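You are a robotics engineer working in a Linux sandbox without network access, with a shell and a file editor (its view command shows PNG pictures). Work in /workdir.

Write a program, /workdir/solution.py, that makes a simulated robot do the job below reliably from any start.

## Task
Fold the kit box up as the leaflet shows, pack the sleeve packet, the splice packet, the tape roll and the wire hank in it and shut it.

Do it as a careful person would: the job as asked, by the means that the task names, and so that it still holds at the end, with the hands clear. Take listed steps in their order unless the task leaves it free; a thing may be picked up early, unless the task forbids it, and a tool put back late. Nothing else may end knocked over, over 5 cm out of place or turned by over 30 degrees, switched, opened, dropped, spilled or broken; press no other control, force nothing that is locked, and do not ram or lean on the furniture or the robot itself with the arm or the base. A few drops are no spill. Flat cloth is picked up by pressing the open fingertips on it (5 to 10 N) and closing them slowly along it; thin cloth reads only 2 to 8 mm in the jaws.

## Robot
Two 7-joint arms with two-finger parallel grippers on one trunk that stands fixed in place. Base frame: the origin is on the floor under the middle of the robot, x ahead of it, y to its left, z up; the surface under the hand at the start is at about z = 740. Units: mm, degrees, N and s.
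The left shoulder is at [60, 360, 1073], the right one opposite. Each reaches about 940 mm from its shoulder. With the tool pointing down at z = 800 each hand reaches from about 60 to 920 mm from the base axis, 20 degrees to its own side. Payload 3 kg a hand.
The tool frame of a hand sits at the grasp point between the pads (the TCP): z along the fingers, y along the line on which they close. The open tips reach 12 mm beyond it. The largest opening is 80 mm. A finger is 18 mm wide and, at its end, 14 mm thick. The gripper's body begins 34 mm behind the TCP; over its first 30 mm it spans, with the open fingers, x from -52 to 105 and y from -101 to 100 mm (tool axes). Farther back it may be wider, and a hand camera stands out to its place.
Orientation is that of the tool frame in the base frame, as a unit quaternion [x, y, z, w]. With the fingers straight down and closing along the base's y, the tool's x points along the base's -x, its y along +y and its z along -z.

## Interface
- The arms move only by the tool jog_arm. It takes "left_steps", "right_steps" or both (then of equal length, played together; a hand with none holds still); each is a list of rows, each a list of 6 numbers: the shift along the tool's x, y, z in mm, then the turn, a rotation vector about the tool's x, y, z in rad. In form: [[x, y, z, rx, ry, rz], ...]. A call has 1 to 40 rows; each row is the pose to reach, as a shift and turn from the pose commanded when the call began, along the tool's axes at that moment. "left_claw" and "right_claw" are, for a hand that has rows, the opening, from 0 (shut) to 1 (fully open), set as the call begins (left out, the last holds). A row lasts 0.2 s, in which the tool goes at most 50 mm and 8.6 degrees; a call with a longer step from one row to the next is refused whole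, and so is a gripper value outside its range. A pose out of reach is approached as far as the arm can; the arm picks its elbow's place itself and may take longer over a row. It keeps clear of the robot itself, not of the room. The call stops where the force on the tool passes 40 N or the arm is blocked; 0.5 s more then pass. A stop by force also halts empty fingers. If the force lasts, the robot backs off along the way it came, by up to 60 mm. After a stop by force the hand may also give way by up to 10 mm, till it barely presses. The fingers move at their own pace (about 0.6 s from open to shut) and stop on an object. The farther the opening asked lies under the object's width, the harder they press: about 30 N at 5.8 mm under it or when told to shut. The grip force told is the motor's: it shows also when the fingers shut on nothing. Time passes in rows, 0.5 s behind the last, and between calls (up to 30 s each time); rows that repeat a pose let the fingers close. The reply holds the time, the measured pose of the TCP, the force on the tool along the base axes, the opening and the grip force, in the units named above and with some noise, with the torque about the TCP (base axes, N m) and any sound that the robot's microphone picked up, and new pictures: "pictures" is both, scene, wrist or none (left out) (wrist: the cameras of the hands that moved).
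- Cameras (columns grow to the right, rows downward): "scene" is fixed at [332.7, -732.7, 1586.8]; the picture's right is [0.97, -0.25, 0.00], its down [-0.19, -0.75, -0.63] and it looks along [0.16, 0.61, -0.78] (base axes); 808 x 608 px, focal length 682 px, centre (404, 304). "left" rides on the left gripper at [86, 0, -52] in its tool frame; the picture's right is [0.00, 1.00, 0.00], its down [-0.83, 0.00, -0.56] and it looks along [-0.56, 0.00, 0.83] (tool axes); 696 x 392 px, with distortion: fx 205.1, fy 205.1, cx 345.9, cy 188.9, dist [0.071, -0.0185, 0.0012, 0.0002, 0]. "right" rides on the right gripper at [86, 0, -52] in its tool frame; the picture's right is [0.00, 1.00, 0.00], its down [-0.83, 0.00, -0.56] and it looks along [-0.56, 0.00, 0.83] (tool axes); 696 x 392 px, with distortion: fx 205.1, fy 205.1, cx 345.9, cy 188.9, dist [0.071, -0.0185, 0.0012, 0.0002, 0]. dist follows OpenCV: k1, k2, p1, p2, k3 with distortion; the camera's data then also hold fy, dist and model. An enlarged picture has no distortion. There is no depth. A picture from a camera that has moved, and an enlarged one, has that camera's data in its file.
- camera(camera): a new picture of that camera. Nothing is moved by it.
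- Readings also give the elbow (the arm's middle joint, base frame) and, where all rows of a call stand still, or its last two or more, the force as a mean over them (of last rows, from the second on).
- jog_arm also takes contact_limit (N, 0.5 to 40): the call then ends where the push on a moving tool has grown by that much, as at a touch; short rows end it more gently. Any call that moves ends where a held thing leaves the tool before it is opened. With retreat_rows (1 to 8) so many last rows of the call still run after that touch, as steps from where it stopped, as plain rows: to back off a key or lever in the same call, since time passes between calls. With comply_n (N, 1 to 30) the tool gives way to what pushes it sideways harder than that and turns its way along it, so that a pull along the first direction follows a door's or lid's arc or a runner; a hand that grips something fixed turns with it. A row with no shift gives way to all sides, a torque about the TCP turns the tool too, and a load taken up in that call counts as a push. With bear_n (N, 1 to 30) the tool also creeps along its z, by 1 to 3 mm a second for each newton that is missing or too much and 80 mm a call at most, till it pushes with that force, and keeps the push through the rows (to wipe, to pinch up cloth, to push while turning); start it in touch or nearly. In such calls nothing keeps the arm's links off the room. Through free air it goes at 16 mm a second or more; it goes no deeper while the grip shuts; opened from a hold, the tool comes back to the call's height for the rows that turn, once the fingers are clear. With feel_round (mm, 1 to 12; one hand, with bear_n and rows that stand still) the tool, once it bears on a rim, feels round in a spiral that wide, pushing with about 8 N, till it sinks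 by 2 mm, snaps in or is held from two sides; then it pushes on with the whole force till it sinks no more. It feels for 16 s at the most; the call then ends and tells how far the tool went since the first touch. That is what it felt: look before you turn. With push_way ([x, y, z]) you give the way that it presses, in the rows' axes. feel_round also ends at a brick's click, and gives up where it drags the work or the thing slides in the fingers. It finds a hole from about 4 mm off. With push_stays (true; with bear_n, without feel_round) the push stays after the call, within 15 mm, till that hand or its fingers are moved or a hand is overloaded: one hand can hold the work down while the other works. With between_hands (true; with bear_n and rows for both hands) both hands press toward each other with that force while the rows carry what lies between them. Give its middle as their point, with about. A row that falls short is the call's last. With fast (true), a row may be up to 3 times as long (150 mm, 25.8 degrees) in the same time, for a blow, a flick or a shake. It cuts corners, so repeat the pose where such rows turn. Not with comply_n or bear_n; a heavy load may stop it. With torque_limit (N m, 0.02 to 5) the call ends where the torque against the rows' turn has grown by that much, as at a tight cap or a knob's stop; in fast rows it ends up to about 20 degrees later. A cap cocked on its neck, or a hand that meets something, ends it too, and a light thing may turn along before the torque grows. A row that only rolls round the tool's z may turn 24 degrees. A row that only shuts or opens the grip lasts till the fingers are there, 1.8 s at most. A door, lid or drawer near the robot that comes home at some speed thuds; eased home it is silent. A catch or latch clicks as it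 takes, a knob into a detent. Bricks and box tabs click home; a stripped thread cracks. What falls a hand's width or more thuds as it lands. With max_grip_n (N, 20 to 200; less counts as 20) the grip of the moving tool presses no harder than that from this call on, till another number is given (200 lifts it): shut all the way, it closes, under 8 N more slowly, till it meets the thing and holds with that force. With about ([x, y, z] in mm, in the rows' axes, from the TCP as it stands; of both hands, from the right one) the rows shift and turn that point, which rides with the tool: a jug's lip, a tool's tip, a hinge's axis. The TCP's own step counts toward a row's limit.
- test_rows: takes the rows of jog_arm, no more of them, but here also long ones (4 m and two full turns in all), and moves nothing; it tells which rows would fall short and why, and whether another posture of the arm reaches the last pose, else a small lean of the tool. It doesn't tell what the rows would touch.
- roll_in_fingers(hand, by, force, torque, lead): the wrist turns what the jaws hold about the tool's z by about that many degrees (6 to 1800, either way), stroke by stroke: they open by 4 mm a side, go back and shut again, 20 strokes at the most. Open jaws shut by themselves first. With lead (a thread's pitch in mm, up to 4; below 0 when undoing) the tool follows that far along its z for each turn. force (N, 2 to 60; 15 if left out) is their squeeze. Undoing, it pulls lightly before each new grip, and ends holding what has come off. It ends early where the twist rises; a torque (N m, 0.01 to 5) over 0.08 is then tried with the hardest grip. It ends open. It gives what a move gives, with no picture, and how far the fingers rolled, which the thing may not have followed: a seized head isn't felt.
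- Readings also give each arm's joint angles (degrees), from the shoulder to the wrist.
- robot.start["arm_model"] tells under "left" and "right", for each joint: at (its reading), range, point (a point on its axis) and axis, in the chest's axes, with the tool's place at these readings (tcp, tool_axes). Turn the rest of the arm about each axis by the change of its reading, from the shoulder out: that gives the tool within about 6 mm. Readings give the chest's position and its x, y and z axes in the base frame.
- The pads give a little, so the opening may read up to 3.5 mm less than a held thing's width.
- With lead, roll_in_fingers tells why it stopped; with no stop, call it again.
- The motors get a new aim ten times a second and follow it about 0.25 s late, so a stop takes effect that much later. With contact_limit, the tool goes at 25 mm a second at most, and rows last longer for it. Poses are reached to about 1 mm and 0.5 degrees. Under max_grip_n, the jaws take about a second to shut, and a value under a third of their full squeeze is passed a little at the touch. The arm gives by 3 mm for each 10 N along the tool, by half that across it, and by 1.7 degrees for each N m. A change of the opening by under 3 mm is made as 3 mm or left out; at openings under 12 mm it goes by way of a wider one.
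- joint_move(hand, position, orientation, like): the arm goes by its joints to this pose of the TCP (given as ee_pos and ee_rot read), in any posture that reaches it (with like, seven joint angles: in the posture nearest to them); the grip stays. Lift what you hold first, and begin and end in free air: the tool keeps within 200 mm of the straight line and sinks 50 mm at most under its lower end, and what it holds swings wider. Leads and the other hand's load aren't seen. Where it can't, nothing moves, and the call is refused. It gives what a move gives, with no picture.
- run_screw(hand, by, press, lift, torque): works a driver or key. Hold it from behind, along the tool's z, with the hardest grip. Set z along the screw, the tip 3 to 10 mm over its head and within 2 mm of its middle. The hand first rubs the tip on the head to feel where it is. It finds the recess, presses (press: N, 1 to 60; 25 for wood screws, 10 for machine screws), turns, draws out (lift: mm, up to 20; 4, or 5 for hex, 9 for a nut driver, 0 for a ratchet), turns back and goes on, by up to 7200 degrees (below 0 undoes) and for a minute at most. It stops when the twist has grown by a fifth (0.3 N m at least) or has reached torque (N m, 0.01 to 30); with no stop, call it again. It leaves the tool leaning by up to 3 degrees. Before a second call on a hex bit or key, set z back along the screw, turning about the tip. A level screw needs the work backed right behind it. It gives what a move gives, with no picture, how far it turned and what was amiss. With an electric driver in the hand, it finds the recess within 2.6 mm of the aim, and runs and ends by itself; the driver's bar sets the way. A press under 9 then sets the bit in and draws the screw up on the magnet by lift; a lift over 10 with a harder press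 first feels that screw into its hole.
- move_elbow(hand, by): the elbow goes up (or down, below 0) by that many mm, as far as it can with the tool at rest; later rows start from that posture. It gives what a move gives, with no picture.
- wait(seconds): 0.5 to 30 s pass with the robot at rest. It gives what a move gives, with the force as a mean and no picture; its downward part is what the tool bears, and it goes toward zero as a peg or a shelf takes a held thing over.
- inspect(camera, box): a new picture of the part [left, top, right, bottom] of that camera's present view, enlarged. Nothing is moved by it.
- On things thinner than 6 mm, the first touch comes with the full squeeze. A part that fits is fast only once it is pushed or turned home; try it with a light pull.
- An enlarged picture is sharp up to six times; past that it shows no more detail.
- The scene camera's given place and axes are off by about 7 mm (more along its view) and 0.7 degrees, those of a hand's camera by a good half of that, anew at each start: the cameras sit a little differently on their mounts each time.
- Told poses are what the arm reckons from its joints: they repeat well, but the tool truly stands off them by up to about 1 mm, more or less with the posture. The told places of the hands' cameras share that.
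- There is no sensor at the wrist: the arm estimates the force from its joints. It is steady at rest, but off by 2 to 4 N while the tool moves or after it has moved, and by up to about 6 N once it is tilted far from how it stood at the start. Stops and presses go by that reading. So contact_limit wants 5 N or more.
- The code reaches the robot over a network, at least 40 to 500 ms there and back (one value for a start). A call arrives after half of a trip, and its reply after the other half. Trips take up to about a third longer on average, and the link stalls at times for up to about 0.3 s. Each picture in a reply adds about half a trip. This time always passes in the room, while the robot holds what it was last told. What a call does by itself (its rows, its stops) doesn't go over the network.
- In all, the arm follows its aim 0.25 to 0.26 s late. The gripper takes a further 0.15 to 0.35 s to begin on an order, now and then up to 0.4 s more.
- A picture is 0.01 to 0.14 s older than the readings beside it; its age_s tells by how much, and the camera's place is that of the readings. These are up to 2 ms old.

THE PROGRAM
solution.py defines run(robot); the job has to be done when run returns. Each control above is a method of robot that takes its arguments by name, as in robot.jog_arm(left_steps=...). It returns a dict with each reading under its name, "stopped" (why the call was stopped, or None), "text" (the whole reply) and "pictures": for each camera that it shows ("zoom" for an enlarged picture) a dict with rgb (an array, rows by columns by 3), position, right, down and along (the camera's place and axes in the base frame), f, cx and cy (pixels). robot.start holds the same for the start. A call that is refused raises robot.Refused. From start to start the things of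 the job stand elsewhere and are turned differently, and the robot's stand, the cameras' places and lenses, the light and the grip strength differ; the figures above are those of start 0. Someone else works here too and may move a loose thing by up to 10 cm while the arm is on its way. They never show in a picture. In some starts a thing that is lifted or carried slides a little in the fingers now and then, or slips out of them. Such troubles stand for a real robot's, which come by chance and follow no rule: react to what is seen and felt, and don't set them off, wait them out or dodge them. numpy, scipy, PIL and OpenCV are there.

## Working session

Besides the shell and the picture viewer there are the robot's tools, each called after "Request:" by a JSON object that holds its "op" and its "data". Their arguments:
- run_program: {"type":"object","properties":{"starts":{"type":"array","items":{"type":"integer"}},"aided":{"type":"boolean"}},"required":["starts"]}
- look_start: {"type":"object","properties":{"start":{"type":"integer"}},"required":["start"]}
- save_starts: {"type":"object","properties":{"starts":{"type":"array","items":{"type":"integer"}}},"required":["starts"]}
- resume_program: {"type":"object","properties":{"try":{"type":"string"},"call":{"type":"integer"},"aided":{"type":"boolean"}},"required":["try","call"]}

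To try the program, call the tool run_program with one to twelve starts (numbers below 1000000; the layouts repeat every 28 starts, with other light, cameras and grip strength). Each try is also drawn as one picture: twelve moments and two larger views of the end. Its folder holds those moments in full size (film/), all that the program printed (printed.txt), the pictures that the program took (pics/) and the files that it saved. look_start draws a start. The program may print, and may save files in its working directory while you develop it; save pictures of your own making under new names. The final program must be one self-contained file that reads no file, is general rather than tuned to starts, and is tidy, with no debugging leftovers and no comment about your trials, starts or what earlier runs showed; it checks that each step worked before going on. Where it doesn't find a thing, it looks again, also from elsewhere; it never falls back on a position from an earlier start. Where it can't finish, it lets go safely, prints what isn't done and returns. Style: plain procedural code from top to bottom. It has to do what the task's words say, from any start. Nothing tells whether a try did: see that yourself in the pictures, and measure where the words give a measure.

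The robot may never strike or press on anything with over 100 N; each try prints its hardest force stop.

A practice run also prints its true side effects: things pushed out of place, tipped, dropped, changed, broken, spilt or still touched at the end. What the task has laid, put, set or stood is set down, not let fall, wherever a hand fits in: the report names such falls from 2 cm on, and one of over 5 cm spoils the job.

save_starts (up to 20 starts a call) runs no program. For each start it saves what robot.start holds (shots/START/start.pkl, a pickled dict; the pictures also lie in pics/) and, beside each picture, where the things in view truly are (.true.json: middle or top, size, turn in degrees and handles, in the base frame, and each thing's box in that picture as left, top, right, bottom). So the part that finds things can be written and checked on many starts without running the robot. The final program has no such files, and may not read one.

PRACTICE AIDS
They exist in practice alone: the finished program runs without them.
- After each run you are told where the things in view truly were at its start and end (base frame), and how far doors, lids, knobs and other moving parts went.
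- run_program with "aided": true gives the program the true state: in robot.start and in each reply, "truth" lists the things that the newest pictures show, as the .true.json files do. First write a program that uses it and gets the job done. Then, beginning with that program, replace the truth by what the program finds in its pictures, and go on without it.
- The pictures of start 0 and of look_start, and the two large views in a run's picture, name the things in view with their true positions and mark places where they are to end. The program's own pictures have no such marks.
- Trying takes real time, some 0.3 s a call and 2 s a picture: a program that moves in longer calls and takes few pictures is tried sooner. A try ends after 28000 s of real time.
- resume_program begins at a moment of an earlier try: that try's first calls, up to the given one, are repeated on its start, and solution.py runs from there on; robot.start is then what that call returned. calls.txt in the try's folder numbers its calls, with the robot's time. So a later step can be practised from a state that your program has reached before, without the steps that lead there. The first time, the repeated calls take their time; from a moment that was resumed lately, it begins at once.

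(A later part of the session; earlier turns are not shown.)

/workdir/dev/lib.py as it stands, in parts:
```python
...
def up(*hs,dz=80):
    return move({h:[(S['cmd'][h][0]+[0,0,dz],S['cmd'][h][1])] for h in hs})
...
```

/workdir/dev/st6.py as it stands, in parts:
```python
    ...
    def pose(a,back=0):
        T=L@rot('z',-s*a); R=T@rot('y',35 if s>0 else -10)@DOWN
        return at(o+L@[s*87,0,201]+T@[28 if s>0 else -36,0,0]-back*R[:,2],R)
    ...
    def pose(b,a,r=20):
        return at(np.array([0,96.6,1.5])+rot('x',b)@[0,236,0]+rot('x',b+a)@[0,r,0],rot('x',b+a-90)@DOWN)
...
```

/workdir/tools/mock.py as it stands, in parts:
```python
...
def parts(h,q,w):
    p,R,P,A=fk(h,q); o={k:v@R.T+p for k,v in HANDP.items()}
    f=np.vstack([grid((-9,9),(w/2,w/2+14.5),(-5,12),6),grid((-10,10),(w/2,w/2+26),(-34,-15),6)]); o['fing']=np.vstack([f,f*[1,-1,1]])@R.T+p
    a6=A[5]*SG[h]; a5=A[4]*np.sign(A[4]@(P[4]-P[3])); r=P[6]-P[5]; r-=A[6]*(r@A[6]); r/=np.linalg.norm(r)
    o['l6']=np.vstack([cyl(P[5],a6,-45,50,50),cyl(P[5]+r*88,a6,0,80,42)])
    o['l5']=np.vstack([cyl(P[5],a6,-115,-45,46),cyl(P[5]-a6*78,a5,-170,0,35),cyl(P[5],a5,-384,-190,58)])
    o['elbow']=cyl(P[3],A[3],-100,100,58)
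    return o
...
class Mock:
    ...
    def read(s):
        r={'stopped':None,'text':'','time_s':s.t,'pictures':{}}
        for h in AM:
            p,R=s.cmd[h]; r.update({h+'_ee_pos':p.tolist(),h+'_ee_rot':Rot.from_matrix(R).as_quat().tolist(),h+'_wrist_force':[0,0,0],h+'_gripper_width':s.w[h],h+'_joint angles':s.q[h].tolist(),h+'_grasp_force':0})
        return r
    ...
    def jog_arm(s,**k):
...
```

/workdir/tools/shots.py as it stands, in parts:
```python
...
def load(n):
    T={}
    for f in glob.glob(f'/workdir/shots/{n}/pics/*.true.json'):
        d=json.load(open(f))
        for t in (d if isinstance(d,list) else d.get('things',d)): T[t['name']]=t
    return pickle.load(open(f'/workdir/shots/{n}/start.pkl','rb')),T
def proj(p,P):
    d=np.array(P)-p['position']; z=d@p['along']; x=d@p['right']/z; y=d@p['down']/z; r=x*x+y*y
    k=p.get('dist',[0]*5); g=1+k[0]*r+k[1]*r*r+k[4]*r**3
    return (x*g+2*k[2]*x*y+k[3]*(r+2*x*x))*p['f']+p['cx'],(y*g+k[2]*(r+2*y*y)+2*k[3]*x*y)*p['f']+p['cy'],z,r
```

```bash
cd /workdir && cat > /tmp/col.py <<'E'
import sys; sys.path.insert(0,'tools'); from shots import *
import cv2,collections
acc=collections.defaultdict(list)
for n in range(28):
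    s,T=load(n)
    for h in ('left','right'):
        p=s['pictures'][h]; im=cv2.GaussianBlur(p['rgb'].astype(np.float32),(0,0),.7)+8
        def smp(name,pts,tag=None,sel=None):
            if name not in T: return
            t=T[name]; yw=np.radians(t.get('yaw',0)); c,sn=np.cos(yw),np.sin(yw); V=[]
            for x,y,z in pts:
                u,v,d,r=proj(p,[t['centre'][0]+c*x-sn*y,t['centre'][1]+sn*x+c*y,740+z])
                if d>0 and r<3 and 2<u<693 and 2<v<235: V.append(im[int(round(v)),int(round(u))])
            if len(V)>.8*len(pts):
                V=np.array(V); A=np.c_[np.log(V[:,0]/V[:,1]),np.log(V[:,2]/V[:,1]),V.max(1)]
                if sel: A=A[np.argsort(A[:,0]+A[:,1])[:int(len(A)*sel)]]
                acc[tag or name].append(np.median(A,0)); return acc[tag or name][-1]
        G=lambda a,b,z:[(x,y,z) for x in np.linspace(-a,a,15) for y in np.linspace(-b,b,15)]
        ring=lambda r,z:[(r*np.cos(t),r*np.sin(t),z) for t in np.arange(0,6.28,.1)]
        smp('kit box',G(80,80,3)); smp('kit box lid',G(60,60,3),'kit box'); smp('sleeve packet',G(42,14,20)); smp('splice packet',G(28,18,21)); smp('tape roll',ring(21,19))
        smp('wire hank',G(5,10,20),'band'); w=smp('wire hank',G(52,20,14),'wire',.2); g=smp('wire hank',ring(70,0),'table')
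        if w is not None and g is not None: acc['wire-table'].append(w-g)
        for k in ('tape roll','sleeve packet','splice packet'): smp(k,ring(75,0),'table')
for k,v in acc.items():
    v=np.array(v); print(k,len(v),'a',np.percentile(v[:,0],[0,10,50,90,100]).round(2),'b',np.percentile(v[:,1],[0,10,50,90,100]).round(2),'V',np.percentile(v[:,2],[0,50,100]).round())
E
python /tmp/col.py
```

```text
kit box 75 a [0.1  0.13 0.16 0.24 0.27] b [-0.36 -0.33 -0.25 -0.19 -0.14] V [126. 201. 249.]
tape roll 29 a [0.27 0.47 0.68 0.93 1.06] b [-0.21 -0.19 -0.11 -0.03  0.02] V [ 86. 215. 259.]
band 24 a [-0.21 -0.12  0.    0.02  0.04] b [-0.19 -0.08 -0.01  0.01  0.03] V [104. 248. 262.]
wire 20 a [-0.83 -0.77 -0.69 -0.63 -0.59] b [-0.65 -0.64 -0.55 -0.47 -0.4 ] V [ 56.  87. 133.]
table 86 a [-0.45 -0.39 -0.3  -0.22 -0.16] b [-0.33 -0.27 -0.2  -0.13 -0.08] V [ 63. 139. 199.]
wire-table 18 a [-0.55 -0.49 -0.44 -0.37 -0.33] b [-0.46 -0.42 -0.37 -0.31 -0.29] V [-83. -56.  -2.]
sleeve packet 18 a [0.03 0.07 0.11 0.15 0.19] b [-0.97 -0.94 -0.8  -0.58 -0.39] V [181. 230. 243.]
splice packet 28 a [-0.51 -0.43 -0.34 -0.25 -0.21] b [0.29 0.34 0.4  0.52 0.57] V [134. 221. 247.]
```

```bash
mkdir -p /workdir/src && cd /workdir && cat > src/00_base.py <<'E'
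"""Fold the kit box as the leaflet shows, pack the four things in it and shut it.

Most poses are given in the box frame: the origin lies on the table under the middle of the box's
floor, X points away from the robot, Y toward the lid and Z up. Where the lid lies to the robot's
right, that frame is a mirror image and the two hands swap their parts. Units: mm, degrees, N, s.
"""
import re

import cv2
import numpy as np
from scipy.optimize import least_squares
from scipy.spatial.transform import Rotation

TABLE = 740.0
SIDES = ('left', 'right')
FRONT, BACK = 'front', 'back'            # the hand at the front wall and the hand at the lid
END = {FRONT: -1, BACK: 1}
NEAR, FAR = -1, 1
DOWN = np.diag([-1.0, 1.0, -1.0])        # fingers down, closing along y
AXES = dict(zip('xyz', np.eye(3)))
TIP = (0, 0, 12)
FINGER = 14.5

state = {}


# ---------------------------------------------------------------- frames and poses

def rot(axis, degrees):
    return cv2.Rodrigues(AXES[axis] * np.radians(float(degrees)))[0]


def cos_sin(degrees):
    return np.cos(np.radians(degrees)), np.sin(np.radians(degrees))


def wrap(degrees, period=360):
    return (degrees + period / 2) % period - period / 2


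def side_of(hand):
    if hand in SIDES:
        return hand
    return 'left' if END[hand] * state['mirror'] > 0 else 'right'


def box_frame():
    x, y, yaw = state['model']['place']
    return np.array([x, y, TABLE]), rot('z', yaw) * [1, state['mirror'], 1]


def at(point, turn, offset=TIP):
    """The TCP's pose that puts a point of the tool on a point of the box frame."""
    origin, axes = box_frame()
    return origin + axes @ (np.array(point, float) - turn @ offset), axes @ turn * [1, state['mirror'], 1]


def across(hand, lean=0):
    """Fingers closing along X, the camera toward the hand's own end, leaning that way."""
    return rot('x', -END[hand] * lean) @ rot('z', -END[hand] * 90) @ DOWN


def along(lean=0):
    """Fingers closing along Y, the hand leaning toward the lid's end."""
    return rot('x', -lean) @ DOWN


def raised(pose, by):
    return pose[0] + [0, 0, by], pose[1]


# ---------------------------------------------------------------- moving and feeling

def reading(hand, name):
    return np.array(state['reply'][f'{side_of(hand)}_{name}'], float)


def aim(hand):
    return state['aim'][side_of(hand)]


def sync(*hands):
    for hand in hands:
        state['aim'][side_of(hand)] = reading(hand, 'ee_pos'), Rotation.from_quat(reading(hand, 'ee_rot')).as_matrix()


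def force(hand):
    return box_frame()[1].T @ reading(hand, 'wrist_force')


def where(hand, offset=TIP):
    """Where a point of the tool is measured to be, in the box frame."""
    origin, axes = box_frame()
    turn = Rotation.from_quat(reading(hand, 'ee_rot')).as_matrix() * [1, state['mirror'], 1]
    return axes.T @ (reading(hand, 'ee_pos') + turn @ offset - origin)


def row(start, pose):
    return np.r_[start[1].T @ (pose[0] - start[0]), Rotation.from_matrix(start[1].T @ pose[1]).as_rotvec()]


def in_rows(paths, mm, deg):
    """Cut the hands' paths into equally many short steps."""
    poses = {side: [aim(side)] for side in paths}
    for i in range(max(map(len, paths.values()))):
        legs = {side: row(poses[side][-1], path[min(i, len(path) - 1)]) for side, path in paths.items()}
        need = max(max(np.linalg.norm(leg[:3]) / mm, np.degrees(np.linalg.norm(leg[3:])) / deg) for leg in legs.values())
        count = max(1, int(np.ceil(need - 1e-6)))
        for side, leg in legs.items():
            place, turn = poses[side][-1]
            for share in np.arange(1, count + 1) / count:
                poses[side].append((place + turn @ leg[:3] * share, turn @ Rotation.from_rotvec(leg[3:] * share).as_matrix()))
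    return {side: path[1:] for side, path in poses.items()}


def move(paths, mm=40, deg=8, jaws=None, **options):
    """Take the hands through their poses. Tells whether a touch that was asked for ended the move."""
    todo = in_rows({side_of(hand): path for hand, path in paths.items()}, mm, deg)
    options.update({side_of(hand) + '_claw': float(width) / 80 for hand, width in (jaws or {}).items()})
    while any(todo.values()):
        steps = {side + '_steps': [row(aim(side), pose).tolist() for pose in path[:40]] for side, path in todo.items()}
        reply = state['reply'] = state['robot'].jog_arm(**steps, **options)
        stopped = reply['stopped']
        if stopped and 'left the tool' in stopped:
            sync(*todo)
            done = int((re.findall(r'row (\d+)', stopped) or [40])[0])
            todo = in_rows({side: path[min(done, len(path)) - 1:] for side, path in todo.items()}, mm, deg)
            continue
        if stopped:
            sync(*(SIDES if 'measured' in stopped else todo))
            if 'contact_limit' in options:
                return True
            raise RuntimeError('a move was stopped: ' + stopped)
        for side, path in todo.items():
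            state['aim'][side] = last = path[:40][-1]
            if any(key.startswith(side) and 'out of reach' in key for key in reply):
                sync(side)
                if np.linalg.norm(aim(side)[0] - last[0]) > 20:
                    raise RuntimeError(f'the {side} arm does not reach its pose')
        todo = {side: path[40:] for side, path in todo.items()}
        if any(todo.values()):
            todo = in_rows(todo, mm, deg)
    return False


def still(hand, rows=2):
    return [aim(hand)] * rows


def lift(*hands, by=80, mm=40):
    move({hand: [raised(aim(hand), by)] for hand in hands}, mm=mm)


def wait(seconds):
    state['reply'] = state['robot'].wait(seconds=seconds)


def press(hand, x, y, turn, newtons, top=3):
    """Set the fingertips on the card and lean on it."""
    z = top + 9 * abs(turn[2, 0])
    move({hand: [at((x, y, z + 3.5), turn)] * 2}, mm=15)
    zero = force(hand)[2]
    z -= 0.2 * newtons
    for _ in range(5):
        move({hand: [at((x, y, z), turn)]}, mm=1)
        missing = newtons - (force(hand)[2] - zero)
        if missing < 2.5:
            return
        z -= min(4, 0.35 * missing)
    raise RuntimeError('the fingers found nothing to hold down')


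def pinch(hand, least, most, newtons=200):
    """Shut the jaws and make sure that they hold something of the right thickness."""
    move({hand: still(hand, 1)}, jaws={hand: 0}, max_grip_n=newtons)
    check_hold(hand, least, most)


def check_hold(hand, least, most):
    if not least < reading(hand, 'gripper_width') < most:
        raise RuntimeError(f'the {side_of(hand)} jaws do not hold what they should')
E
cat > src/10_see.py <<'E'


# ---------------------------------------------------------------- pictures

def view_of(side, picture):
    """A hand camera's picture without distortion, sorted into colours."""
    lens = np.array([[picture['f'], 0, picture['cx']], [0, picture.get('fy', picture['f']), picture['cy']], [0, 0, 1.0]])
    rgb = cv2.undistort(picture['rgb'].astype(np.float32), lens, np.array(picture.get('dist', np.zeros(5)), float))
    red, green, blue = cv2.split(cv2.GaussianBlur(rgb, (0, 0), 0.7) + 8)
    a, b = np.log(red / green), np.log(blue / green)
    return dict(side=side, lens=lens, position=np.array(picture['position'], float),
                axes=np.array([picture['right'], picture['down'], picture['along']], float).T,
                warm=rgb[..., 0] - rgb[..., 1], light=green, vivid=-a - b,
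                table=(a < -0.07) & (b < 0.03),
                card=(a > 0.05) & (b < -0.07) & (a + b > -0.4) & (a + b < 0.2) & (red > 35),
                white=(abs(a) < 0.1) & (abs(b) < 0.12) & (a - b < 0.15) & (green > 85),
                red=(a > 0.3) & (a + b > 0.25) & (red > 45),
                yellow=(a > -0.08) & (a + b < -0.5) & (red > 45),
                blue=(b > 0.2) & (b - a > 0.5) & (blue > 40))


def snapshot(hand):
    side = side_of(hand)
    return view_of(side, state['robot'].camera(camera=side)['pictures'][side])


def camera_of(view):
    """The camera's place and axes, corrected for how it sits on its mount."""
    mount = state['model'][view['side']]
    return view['position'] + view['axes'] @ mount[:3], view['axes'] @ cv2.Rodrigues(np.radians(mount[3:6]))[0]


def project(view, points):
    """Pixels of points of the base frame, and which of them lie before the camera."""
    position, axes = camera_of(view)
    local = (points - position) @ axes
    return (local / np.maximum(local[..., 2:], 15) @ view['lens'].T)[..., :2], local[..., 2] > 15


def on_table(view, pixels, height):
    position, axes = camera_of(view)
    rays = np.c_[pixels, np.ones(len(pixels))] @ np.linalg.inv(view['lens']).T @ axes.T
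    return position + rays * (TABLE + height - position[2]) / np.minimum(rays[:, 2:], -0.01)


def sample(image, pixels):
    return cv2.remap(image.astype(np.float32), pixels.astype(np.float32), None, cv2.INTER_LINEAR)


# ---------------------------------------------------------------- the box as a model

def both_sides(*corners):
    return list(corners) + [(-x, y) for x, y in reversed(corners)]


def panel(parent, hinge, axis, sense, corners):
    """A convex piece of the flat blank, with points and directions along its rim."""
    corners = np.c_[corners, np.zeros(len(corners))]
    rim, ways = [], []
    for start, end in zip(corners, np.roll(corners, -1, 0)):
        length = np.linalg.norm(end - start)
        count = int(length // 7)
        rim += [start + (end - start) * (i + 0.5) / count for i in range(count)]
        ways += [(end - start) / length] * count
    return dict(parent=parent, hinge=np.array([*hinge, 1.5]), axis=axis, sense=sense,
                corners=corners, rim=np.array(rim), ways=np.array(ways))


def blank_panels():
    panels = {
        'floor': panel(None, (0, 0), 'x', 0, both_sides((91.5, -96.6), (91.5, 96.6))),
        'front wall': panel('floor', (0, -96.6), 'x', -1, both_sides((93, -149.6), (93, -96.6))),
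        'wall top': panel('front wall', (0, -149.6), 'x', -1, both_sides((89, -156.3), (89, -149.6))),
        'inner wall': panel('wall top', (0, -156.3), 'x', -1, both_sides((86, -208.5), (88, -156.3))),
        'back wall': panel('floor', (0, 96.6), 'x', 1, both_sides((91.5, 96.6), (91.5, 149.5))),
        'lid': panel('back wall', (0, 149.5), 'x', 1, both_sides((87, 149.5), (87, 332.6))),
        'flap': panel('lid', (0, 332.6), 'x', 1, both_sides((82, 332.6), (70, 377)))}
    for s in (NEAR, FAR):
        outward = np.array([s, 1])
        wing = [(87 + 45 * np.sin(t), 205 - 49 * np.cos(t)) for t in np.linspace(0, np.pi / 2, 6)] + [(132, 310), (87, 326)]
        panels['wing', s] = panel('lid', (s * 87, 0), 'y', -s, outward * wing)
        panels['tab', s] = panel('inner wall', (0, 0), 'x', 0, outward * [(31, -208), (33, -211.5), (67, -211.5), (69, -208)])
        panels['side', s] = panel('floor', (s * 91.5, 0), 'y', -s, outward * [(91.5, -93.2), (145, -93.2), (145, 93.2), (91.5, 93.2)])
        for e in END.values():
            ear = np.array([s, e]) * [(94.5, 93.2), (143.3, 93.2), (143.3, 142.7), (124.3, 152.7), (94.5, 152.7)]
            panels['ear', s, e] = panel(('side', s), (0, e * 93.2), 'x', e, ear)
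    return panels


PANELS = blank_panels()


def fold(name):
    return state['model'][name][0]


def expect(folds):
    state['model'].update({name: np.array([float(degrees)]) for name, degrees in folds.items()})


def panel_frames():
    """For each panel, the shift and turn that take it from the flat blank into the base frame."""
    frames = {None: box_frame()}
    for name, part in PANELS.items():
        shift, turn = frames[part['parent']]
        bend = rot(part['axis'], part['sense'] * fold(name))
        frames[name] = shift + turn @ (part['hinge'] - bend @ part['hinge']), turn @ bend
    return frames


def shadow(view, frames):
    """The pixels that the model covers."""
    covered = np.zeros(view['warm'].shape, np.uint8)
    for name, part in PANELS.items():
        shift, turn = frames[name]
        points = np.r_[part['corners'], part['rim']]
        pixels, ahead = project(view, np.r_[points, points + [0, 0, 3]] @ turn.T + shift)
        if ahead.any():
            cv2.fillConvexPoly(covered, cv2.convexHull(np.round(pixels[ahead] * 8).astype(np.int32)), 1, shift=3)
    return covered


def overlap(views):
    """Card less table under the model, in pixels."""
    frames = panel_frames()
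    masks = [shadow(view, frames) > 0 for view in views]
    return sum(int(view['card'][mask].sum()) - int(view['table'][mask].sum()) for view, mask in zip(views, masks))


def match_outline(view, reach):
    """Points of the model's outline, each with the pixel close by at which card gives way to table."""
    frames = panel_frames()
    covered = shadow(view, frames)
    found = []
    for index, (name, part) in enumerate(PANELS.items()):
        shift, turn = frames[name]
        rim = part['rim']
        middle = np.broadcast_to(part['corners'].mean(0), rim.shape)
        (under, over, further, inside), ahead = project(view, np.array([rim, rim + [0, 0, 3], rim + part['ways'], middle]) @ turn.T + shift)
        normal = (further - under)[:, ::-1] * [1, -1]
        normal *= np.sign((normal * (under - inside)).sum(1, keepdims=True)) / (np.linalg.norm(normal, axis=1, keepdims=True) + 1e-9)
        upper = (normal * (over - under)).sum(1, keepdims=True) > 0
        found.append(np.c_[np.full(len(rim), index), rim + upper * [0, 0, 3], np.where(upper, over, under), normal][ahead.all(0)])
    found = np.vstack(found + [np.zeros(8)])
    found = found[sample(covered, found[:, None, 4:6] + np.array([[2.0], [4.0]]) * found[:, None, 6:]).max(1) < 0.5]
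    if not len(found):
        return found
    offsets = np.arange(-reach - 2.5, reach + 2.6, 0.5)
    lines = found[:, None, 4:6] + offsets[:, None] * found[:, None, 6:]
    warm = sample(view['warm'], lines)
    step = (sample(view['card'], lines)[:, :-10] > 0.5) * (sample(view['table'], lines)[:, 10:] > 0.5) * (warm[:, 3:-7] - warm[:, 7:-3])
    best = step.argmax(1)
    ramp = np.take_along_axis(warm, best[:, None] + np.arange(11), 1)
    share = (ramp - ramp[:, -1:]) / np.maximum(ramp[:, :1] - ramp[:, -1:], 1)
    found[:, 4:6] += (offsets[best] + 0.5 * share.sum(1) - 0.25)[:, None] * found[:, 6:]
    return found[step.max(1) > 4]


def fit_box(views, free, reaches=(12, 6, 3, 3)):
    """Fit the free parts of the model (each with its likely error) to the outline in the views.

    Gives the number of outline points that agree with the result."""
    model = state['model']
    start = np.concatenate([model[name] for name in free])
    spread = np.concatenate([np.broadcast_to(free[name], model[name].shape) for name in free]).astype(float)
    cuts = np.cumsum([len(model[name]) for name in free])[:-1]

    def misfit(change, matches):
        model.update(zip(free, np.split(start + change * spread, cuts)))
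        frames = panel_frames()
        shifts, turns = (np.array([frames[name][i] for name in PANELS]) for i in (0, 1))
        errors = [0.5 * change]
        for view, found in zip(views, matches):
            part = found[:, 0].astype(int)
            pixels = project(view, np.einsum('nij,nj->ni', turns[part], found[:, 1:4]) + shifts[part])[0]
            errors.append(((pixels - found[:, 4:6]) * found[:, 6:]).sum(1) + model[view['side']][6])
        return np.concatenate(errors)

    change = np.zeros(len(start))
    for reach in reaches:
        matches = [match_outline(view, reach) for view in views]
        change = least_squares(misfit, change, args=(matches,), loss='cauchy', f_scale=reach / 4, max_nfev=12).x
        errors = misfit(change, matches)[len(start):]
    return int((abs(errors) < 1).sum())


def scan_fold(views, name, angles):
    """Set a fold to the angle at which the model covers the card best."""
    scores = []
    for degrees in angles:
        expect({name: degrees})
        scores.append(overlap(views))
    expect({name: angles[int(np.argmax(scores))]})


# ---------------------------------------------------------------- the table from above

CELL = 5.0
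PLAN = np.stack(np.meshgrid(np.arange(100, 1150, CELL), np.arange(-850, 850, CELL), indexing='ij'), -1)


def from_above(views, colour):
    """For each spot of the table, the share of the views that show this colour there."""
    points = np.dstack([PLAN, np.full(PLAN.shape[:2], TABLE)])
    votes, voters = 0, 0.02
    for view in views:
        pixels, ahead = project(view, points)
        rays = view['position'] - points
        weight = ahead * (rays[..., 2] / np.linalg.norm(rays, axis=2)) ** 2
        votes += weight * sample(view[colour], pixels)
        voters += weight * sample(view['table'] | view['card'] | view['white'] | view['blue'], pixels)
    return (votes / voters).astype(np.float32)


def stencil(polygons, turn, size):
    image = np.zeros((2 * size + 1, 2 * size + 1), np.float32)
    for corners in polygons:
        cells = (np.array(corners)[:, :2] @ turn[:2, :2].T / CELL + size)[:, ::-1]
        cv2.fillConvexPoly(image, np.round(cells * 8).astype(np.int32), 1, shift=3)
    return image


def best_spot(evidence, pattern):
    scores = cv2.filter2D(evidence, -1, pattern, borderType=cv2.BORDER_CONSTANT) / abs(pattern).sum()
    cell = np.unravel_index(scores.argmax(), scores.shape)
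    return float(scores[cell]), *PLAN[cell]


def find_blank(views):
    """Search the whole table for the flat blank."""
    evidence = from_above(views, 'card') - from_above(views, 'table')
    spots = []
    for yaw in range(-90, 270, 4):
        shape = stencil([part['corners'] for part in PANELS.values()], rot('z', yaw), 84)
        spots.append((*best_spot(evidence, 2 * shape - cv2.dilate(shape, np.ones((9, 9)))), yaw))
    score, x, y, yaw = max(spots)
    state['mirror'] = 1 if yaw < 90 else -1
    state['model']['place'] = np.array([x, y, wrap(yaw, 180)])
    return score > 0.5 and fit_box(views, {'place': (20, 20, 5)}, (12, 8, 8)) > 30


def find_leaflet(views):
    """The middle and the turn of the line on which the leaflet stands."""
    evidence = from_above(views, 'white') - from_above(views, 'table') - from_above(views, 'card')
    spots = []
    for yaw in range(-40, 41):
        sheet = stencil([[(3, -207), (18, -207), (18, 207), (3, 207)]], rot('z', yaw), 56)
        around = stencil([[(-18, -245), (18, -245), (18, 245), (-18, 245)]], rot('z', yaw), 56)
        spots.append((*best_spot(evidence * (PLAN[..., 0] > state['edge'] + 100), 2 * sheet - around), yaw))
    score, *state['leaflet'] = max(spots)
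    return score > 0.4


def find_edge(views):
    """How far ahead the bright strip on the table's near edge lies."""
    rows = from_above(views, 'white')[:, abs(PLAN[0, :, 1]) < 500].mean(1)
    ridge = (rows - np.maximum(np.roll(rows, 5), np.roll(rows, -5))) * (PLAN[:, 0, 0] < state['model']['place'][0] - 40)
    state['edge'] = PLAN[ridge.argmax(), 0, 0]
    return ridge.max() > 0.12
E
cat > tools/vt0.py <<'E'
import sys,glob,time; sys.path.insert(0,'/workdir/tools'); from shots import *
exec(''.join(open(f).read() for f in sorted(glob.glob('/workdir/src/[01]*.py'))))
def fresh():
    state.update(mirror=1,model={'place':np.zeros(3),'left':np.zeros(7),'right':np.zeros(7)}); expect(dict.fromkeys(PANELS,0))
if __name__=='__main__':
  import collections; res=collections.defaultdict(list)
  for n in range(28):
    s,T=load(n); fresh(); V=[view_of(h,s['pictures'][h]) for h in SIDES]; t=time.time()
    ok=find_blank(V); p=state['model']['place'].copy(); e=find_edge(V); l=find_leaflet(V); t1=time.time()-t
    M=(4,4,4,.4,.4,.4,.3); k=fit_box(V,{'place':(20,20,5),'left':M,'right':M})
    c=T['kit box']; print(n,ok,np.round(p-[*c['centre'][:2],wrap(c['yaw'],180)]).astype(int),k,'edge',int(e),state['edge'],'leaf',int(l),np.array(state['leaflet']).astype(int),'b%.2f %.2f'%(state['model']['left'][6],state['model']['right'][6]),'%.1f %.1f'%(t1,time.time()-t-t1))
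    fr=panel_frames(); names=list(PANELS)
    for v in V:
        f=match_outline(v,4)
        for r in f:
            if np.linalg.norm(fr['floor'][1]@r[1:4]+fr['floor'][0]-v['position'])>450: continue
            q=fr['floor'][1].T@(on_table(v,r[None,4:6],r[3])[0]-fr['floor'][0]); P=PANELS[names[int(r[0])]]; i=np.argmin(abs(P['rim'][:,:2]-r[1:3]).sum(1)); nn=P['ways'][i,1::-1]*[1,-1]; nn*=np.sign(nn@(r[1:3]-P['corners'].mean(0)[:2]))
            res[(round(r[2]),round(abs(r[1])))].append(nn@(q[:2]-r[1:3]))
  print(' '.join('%d,%d:%.1f'%(k[1],k[0],np.median(v)) for k,v in sorted(res.items()) if len(v)>5))
E
python tools/vt0.py
```

```text
0 True [ 3 -4  0] 221 edge 0 125.0 leaf 1 [1020  660  -40] b-0.07 0.11 0.9 0.2
1 True [ 0 -1  0] 228 edge 0 125.0 leaf 1 [810   0   6] b0.80 -0.17 0.9 0.2
2 True [0 3 1] 201 edge 0 440.0 leaf 1 [1025  550    0] b-0.08 0.65 0.9 0.2
3 True [ 3 -5 -1] 297 edge 1 410.0 leaf 1 [ 865 -160    5] b-0.06 -0.20 0.9 0.2
4 True [-2  0  0] 218 edge 0 125.0 leaf 1 [ 850 -130    2] b-0.07 0.36 0.9 0.2
5 True [-3 -1  2] 248 edge 0 125.0 leaf 1 [770 -95  -7] b0.32 -0.07 0.9 0.2
6 True [-1 -1  0] 296 edge 1 455.0 leaf 1 [890 -50  10] b-0.08 0.32 1.0 0.2
7 True [ 0  1 -1] 259 edge 0 125.0 leaf 1 [810 -60  17] b-0.36 0.14 1.0 0.2
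8 True [1 1 0] 280 edge 0 385.0 leaf 1 [685  70  -5] b-0.11 0.43 1.0 0.2
9 True [-2  3  0] 276 edge 0 430.0 leaf 1 [ 790 -105   -4] b-0.51 0.58 0.9 0.2
10 True [-5  7  0] 247 edge 0 485.0 leaf 1 [795 -40   0] b0.15 0.61 0.9 0.2
11 True [-2 -3  0] 311 edge 0 395.0 leaf 1 [705  40 -15] b-0.39 0.03 0.9 0.2
12 True [-2 -3  0] 231 edge 0 125.0 leaf 1 [675 115  -7] b0.34 -0.18 0.9 0.2
13 False [1 1 1] 136 edge 0 125.0 leaf 1 [675  45  13] b-0.15 -3.45 0.9 0.2
14 True [-2 -4 -1] 302 edge 1 450.0 leaf 1 [905  65   0] b-0.18 -0.04 0.9 0.2
15 False [ 4 -1  1] 164 edge 0 125.0 leaf 1 [ 675 -160    3] b-0.33 -3.26 1.0 0.2
16 True [2 3 0] 224 edge 0 435.0 leaf 1 [710 -10  -9] b-0.37 0.99 1.0 0.2
17 True [ 5 -4  0] 272 edge 1 360.0 leaf 1 [ 750 -145   11] b-0.31 0.13 1.0 0.2
18 True [-2 -3  0] 228 edge 0 390.0 leaf 1 [675 -15 -14] b-0.16 -1.06 1.1 0.3
19 True [-4  3  0] 265 edge 0 515.0 leaf 1 [845 -55  11] b0.02 0.25 1.0 0.2
20 True [ 1 -4  0] 370 edge 1 455.0 leaf 1 [880 -65   2] b0.14 0.15 1.0 0.2
21 True [-1 -3  0] 417 edge 1 405.0 leaf 1 [840 -95  11] b0.07 0.25 1.0 0.2
22 True [2 0 0] 243 edge 1 455.0 leaf 1 [1145  465    0] b-0.23 0.15 1.0 0.2
23 True [ 2 -3  0] 256 edge 0 420.0 leaf 1 [750  45  -7] b-0.01 -3.16 0.9 0.2
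24 True [-5 -1  0] 391 edge 1 400.0 leaf 1 [835  55   0] b0.13 0.26 0.9 0.2
25 True [-7 -1  0] 224 edge 1 350.0 leaf 1 [725 105  14] b0.28 0.14 1.0 0.2
26 True [-3 -3  0] 236 edge 1 355.0 leaf 1 [745 -65   9] b-0.11 0.70 1.0 0.2
27 True [-1  1  0] 421 edge 1 460.0 leaf 1 [815  15   0] b0.15 0.31 1.0 0.2
37,-212:-0.0 46,-212:0.1 54,-212:0.1 63,-212:0.1 4,-208:0.1 11,-208:0.1 18,-208:0.1 25,-208:0.2 32,-208:1.1 39,-208:2.8 47,-208:3.0 54,-208:3.4 61,-208:2.9 68,-208:1.5 75,-208:0.1 82,-208:0.1 86,-205:0.6 86,-197:0.7 87,-190:1.0 87,-182:1.1 87,-175:1.2 88,-167:1.4 88,-160:1.3 98,-153:1.0 106,-153:1.3 113,-153:1.3 121,-153:1.2 127,-151:3.3 89,-150:2.0 134,-148:3.0 140,-144:-1.9 143,-139:-2.6 143,-132:0.1 143,-125:0.2 143,-118:0.4 143,-111:0.2 143,-104:0.1 143,-97:0.4 145,-90:0.1 145,-82:0.2 145,-75:0.2 145,-68:0.2 145,-61:0.1 145,-54:-0.0 145,-47:-0.0 145,-39:0.0 145,-32:0.1 145,-25:-0.1 145,-18:0.0 145,-11:-0.1 145,-4:-0.1 145,4:-0.2 145,11:-0.1 145,18:-0.2 145,25:-0.1 145,32:-0.1 145,39:-0.1 145,47:-0.2 145,54:-0.2 145,61:-0.3 145,68:-0.2 145,75:-0.2 145,82:-0.3 145,90:-0.4 143,97:-0.5 143,104:-0.6 143,111:-0.6 143,118:-0.4 143,125:-0.6 143,132:-1.0 143,139:-4.3 140,144:-3.7 134,148:1.6 127,151:1.4 106,153:0.0 113,153:-0.4 121,153:-0.4 104,160:-1.8 110,164:-3.5 116,168:-4.5 121,173:-5.4 125,180:-5.4 128,186:-4.6 130,194:-3.4 131,201:-0.9 132,208:0.0 132,216:0.0 132,222:0.0 132,230:0.1 132,236:0.0 132,244:0.1 132,250:-0.1 132,258:-0.1 132,264:-0.0 132,272:0.1 132,278:0.0 132,286:-0.0 132,292:-0.0 132,300:0.0 132,306:-0.2 128,311:-1.7 121,314:-1.4 113,317:-1.0 106,319:-0.8 98,322:-0.4 91,325:-0.1 87,329:0.8 83,333:0.7 81,336:0.0 79,344:0.1 77,351:0.2 75,358:0.4 73,366:0.3 71,373:0.2 4,377:-0.0 10,377:-0.1 18,377:-0.1 24,377:-0.0 32,377:-0.1 38,377:-0.1 46,377:-0.1 52,377:-0.0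 60,377:-0.0 66,377:-0.0
```

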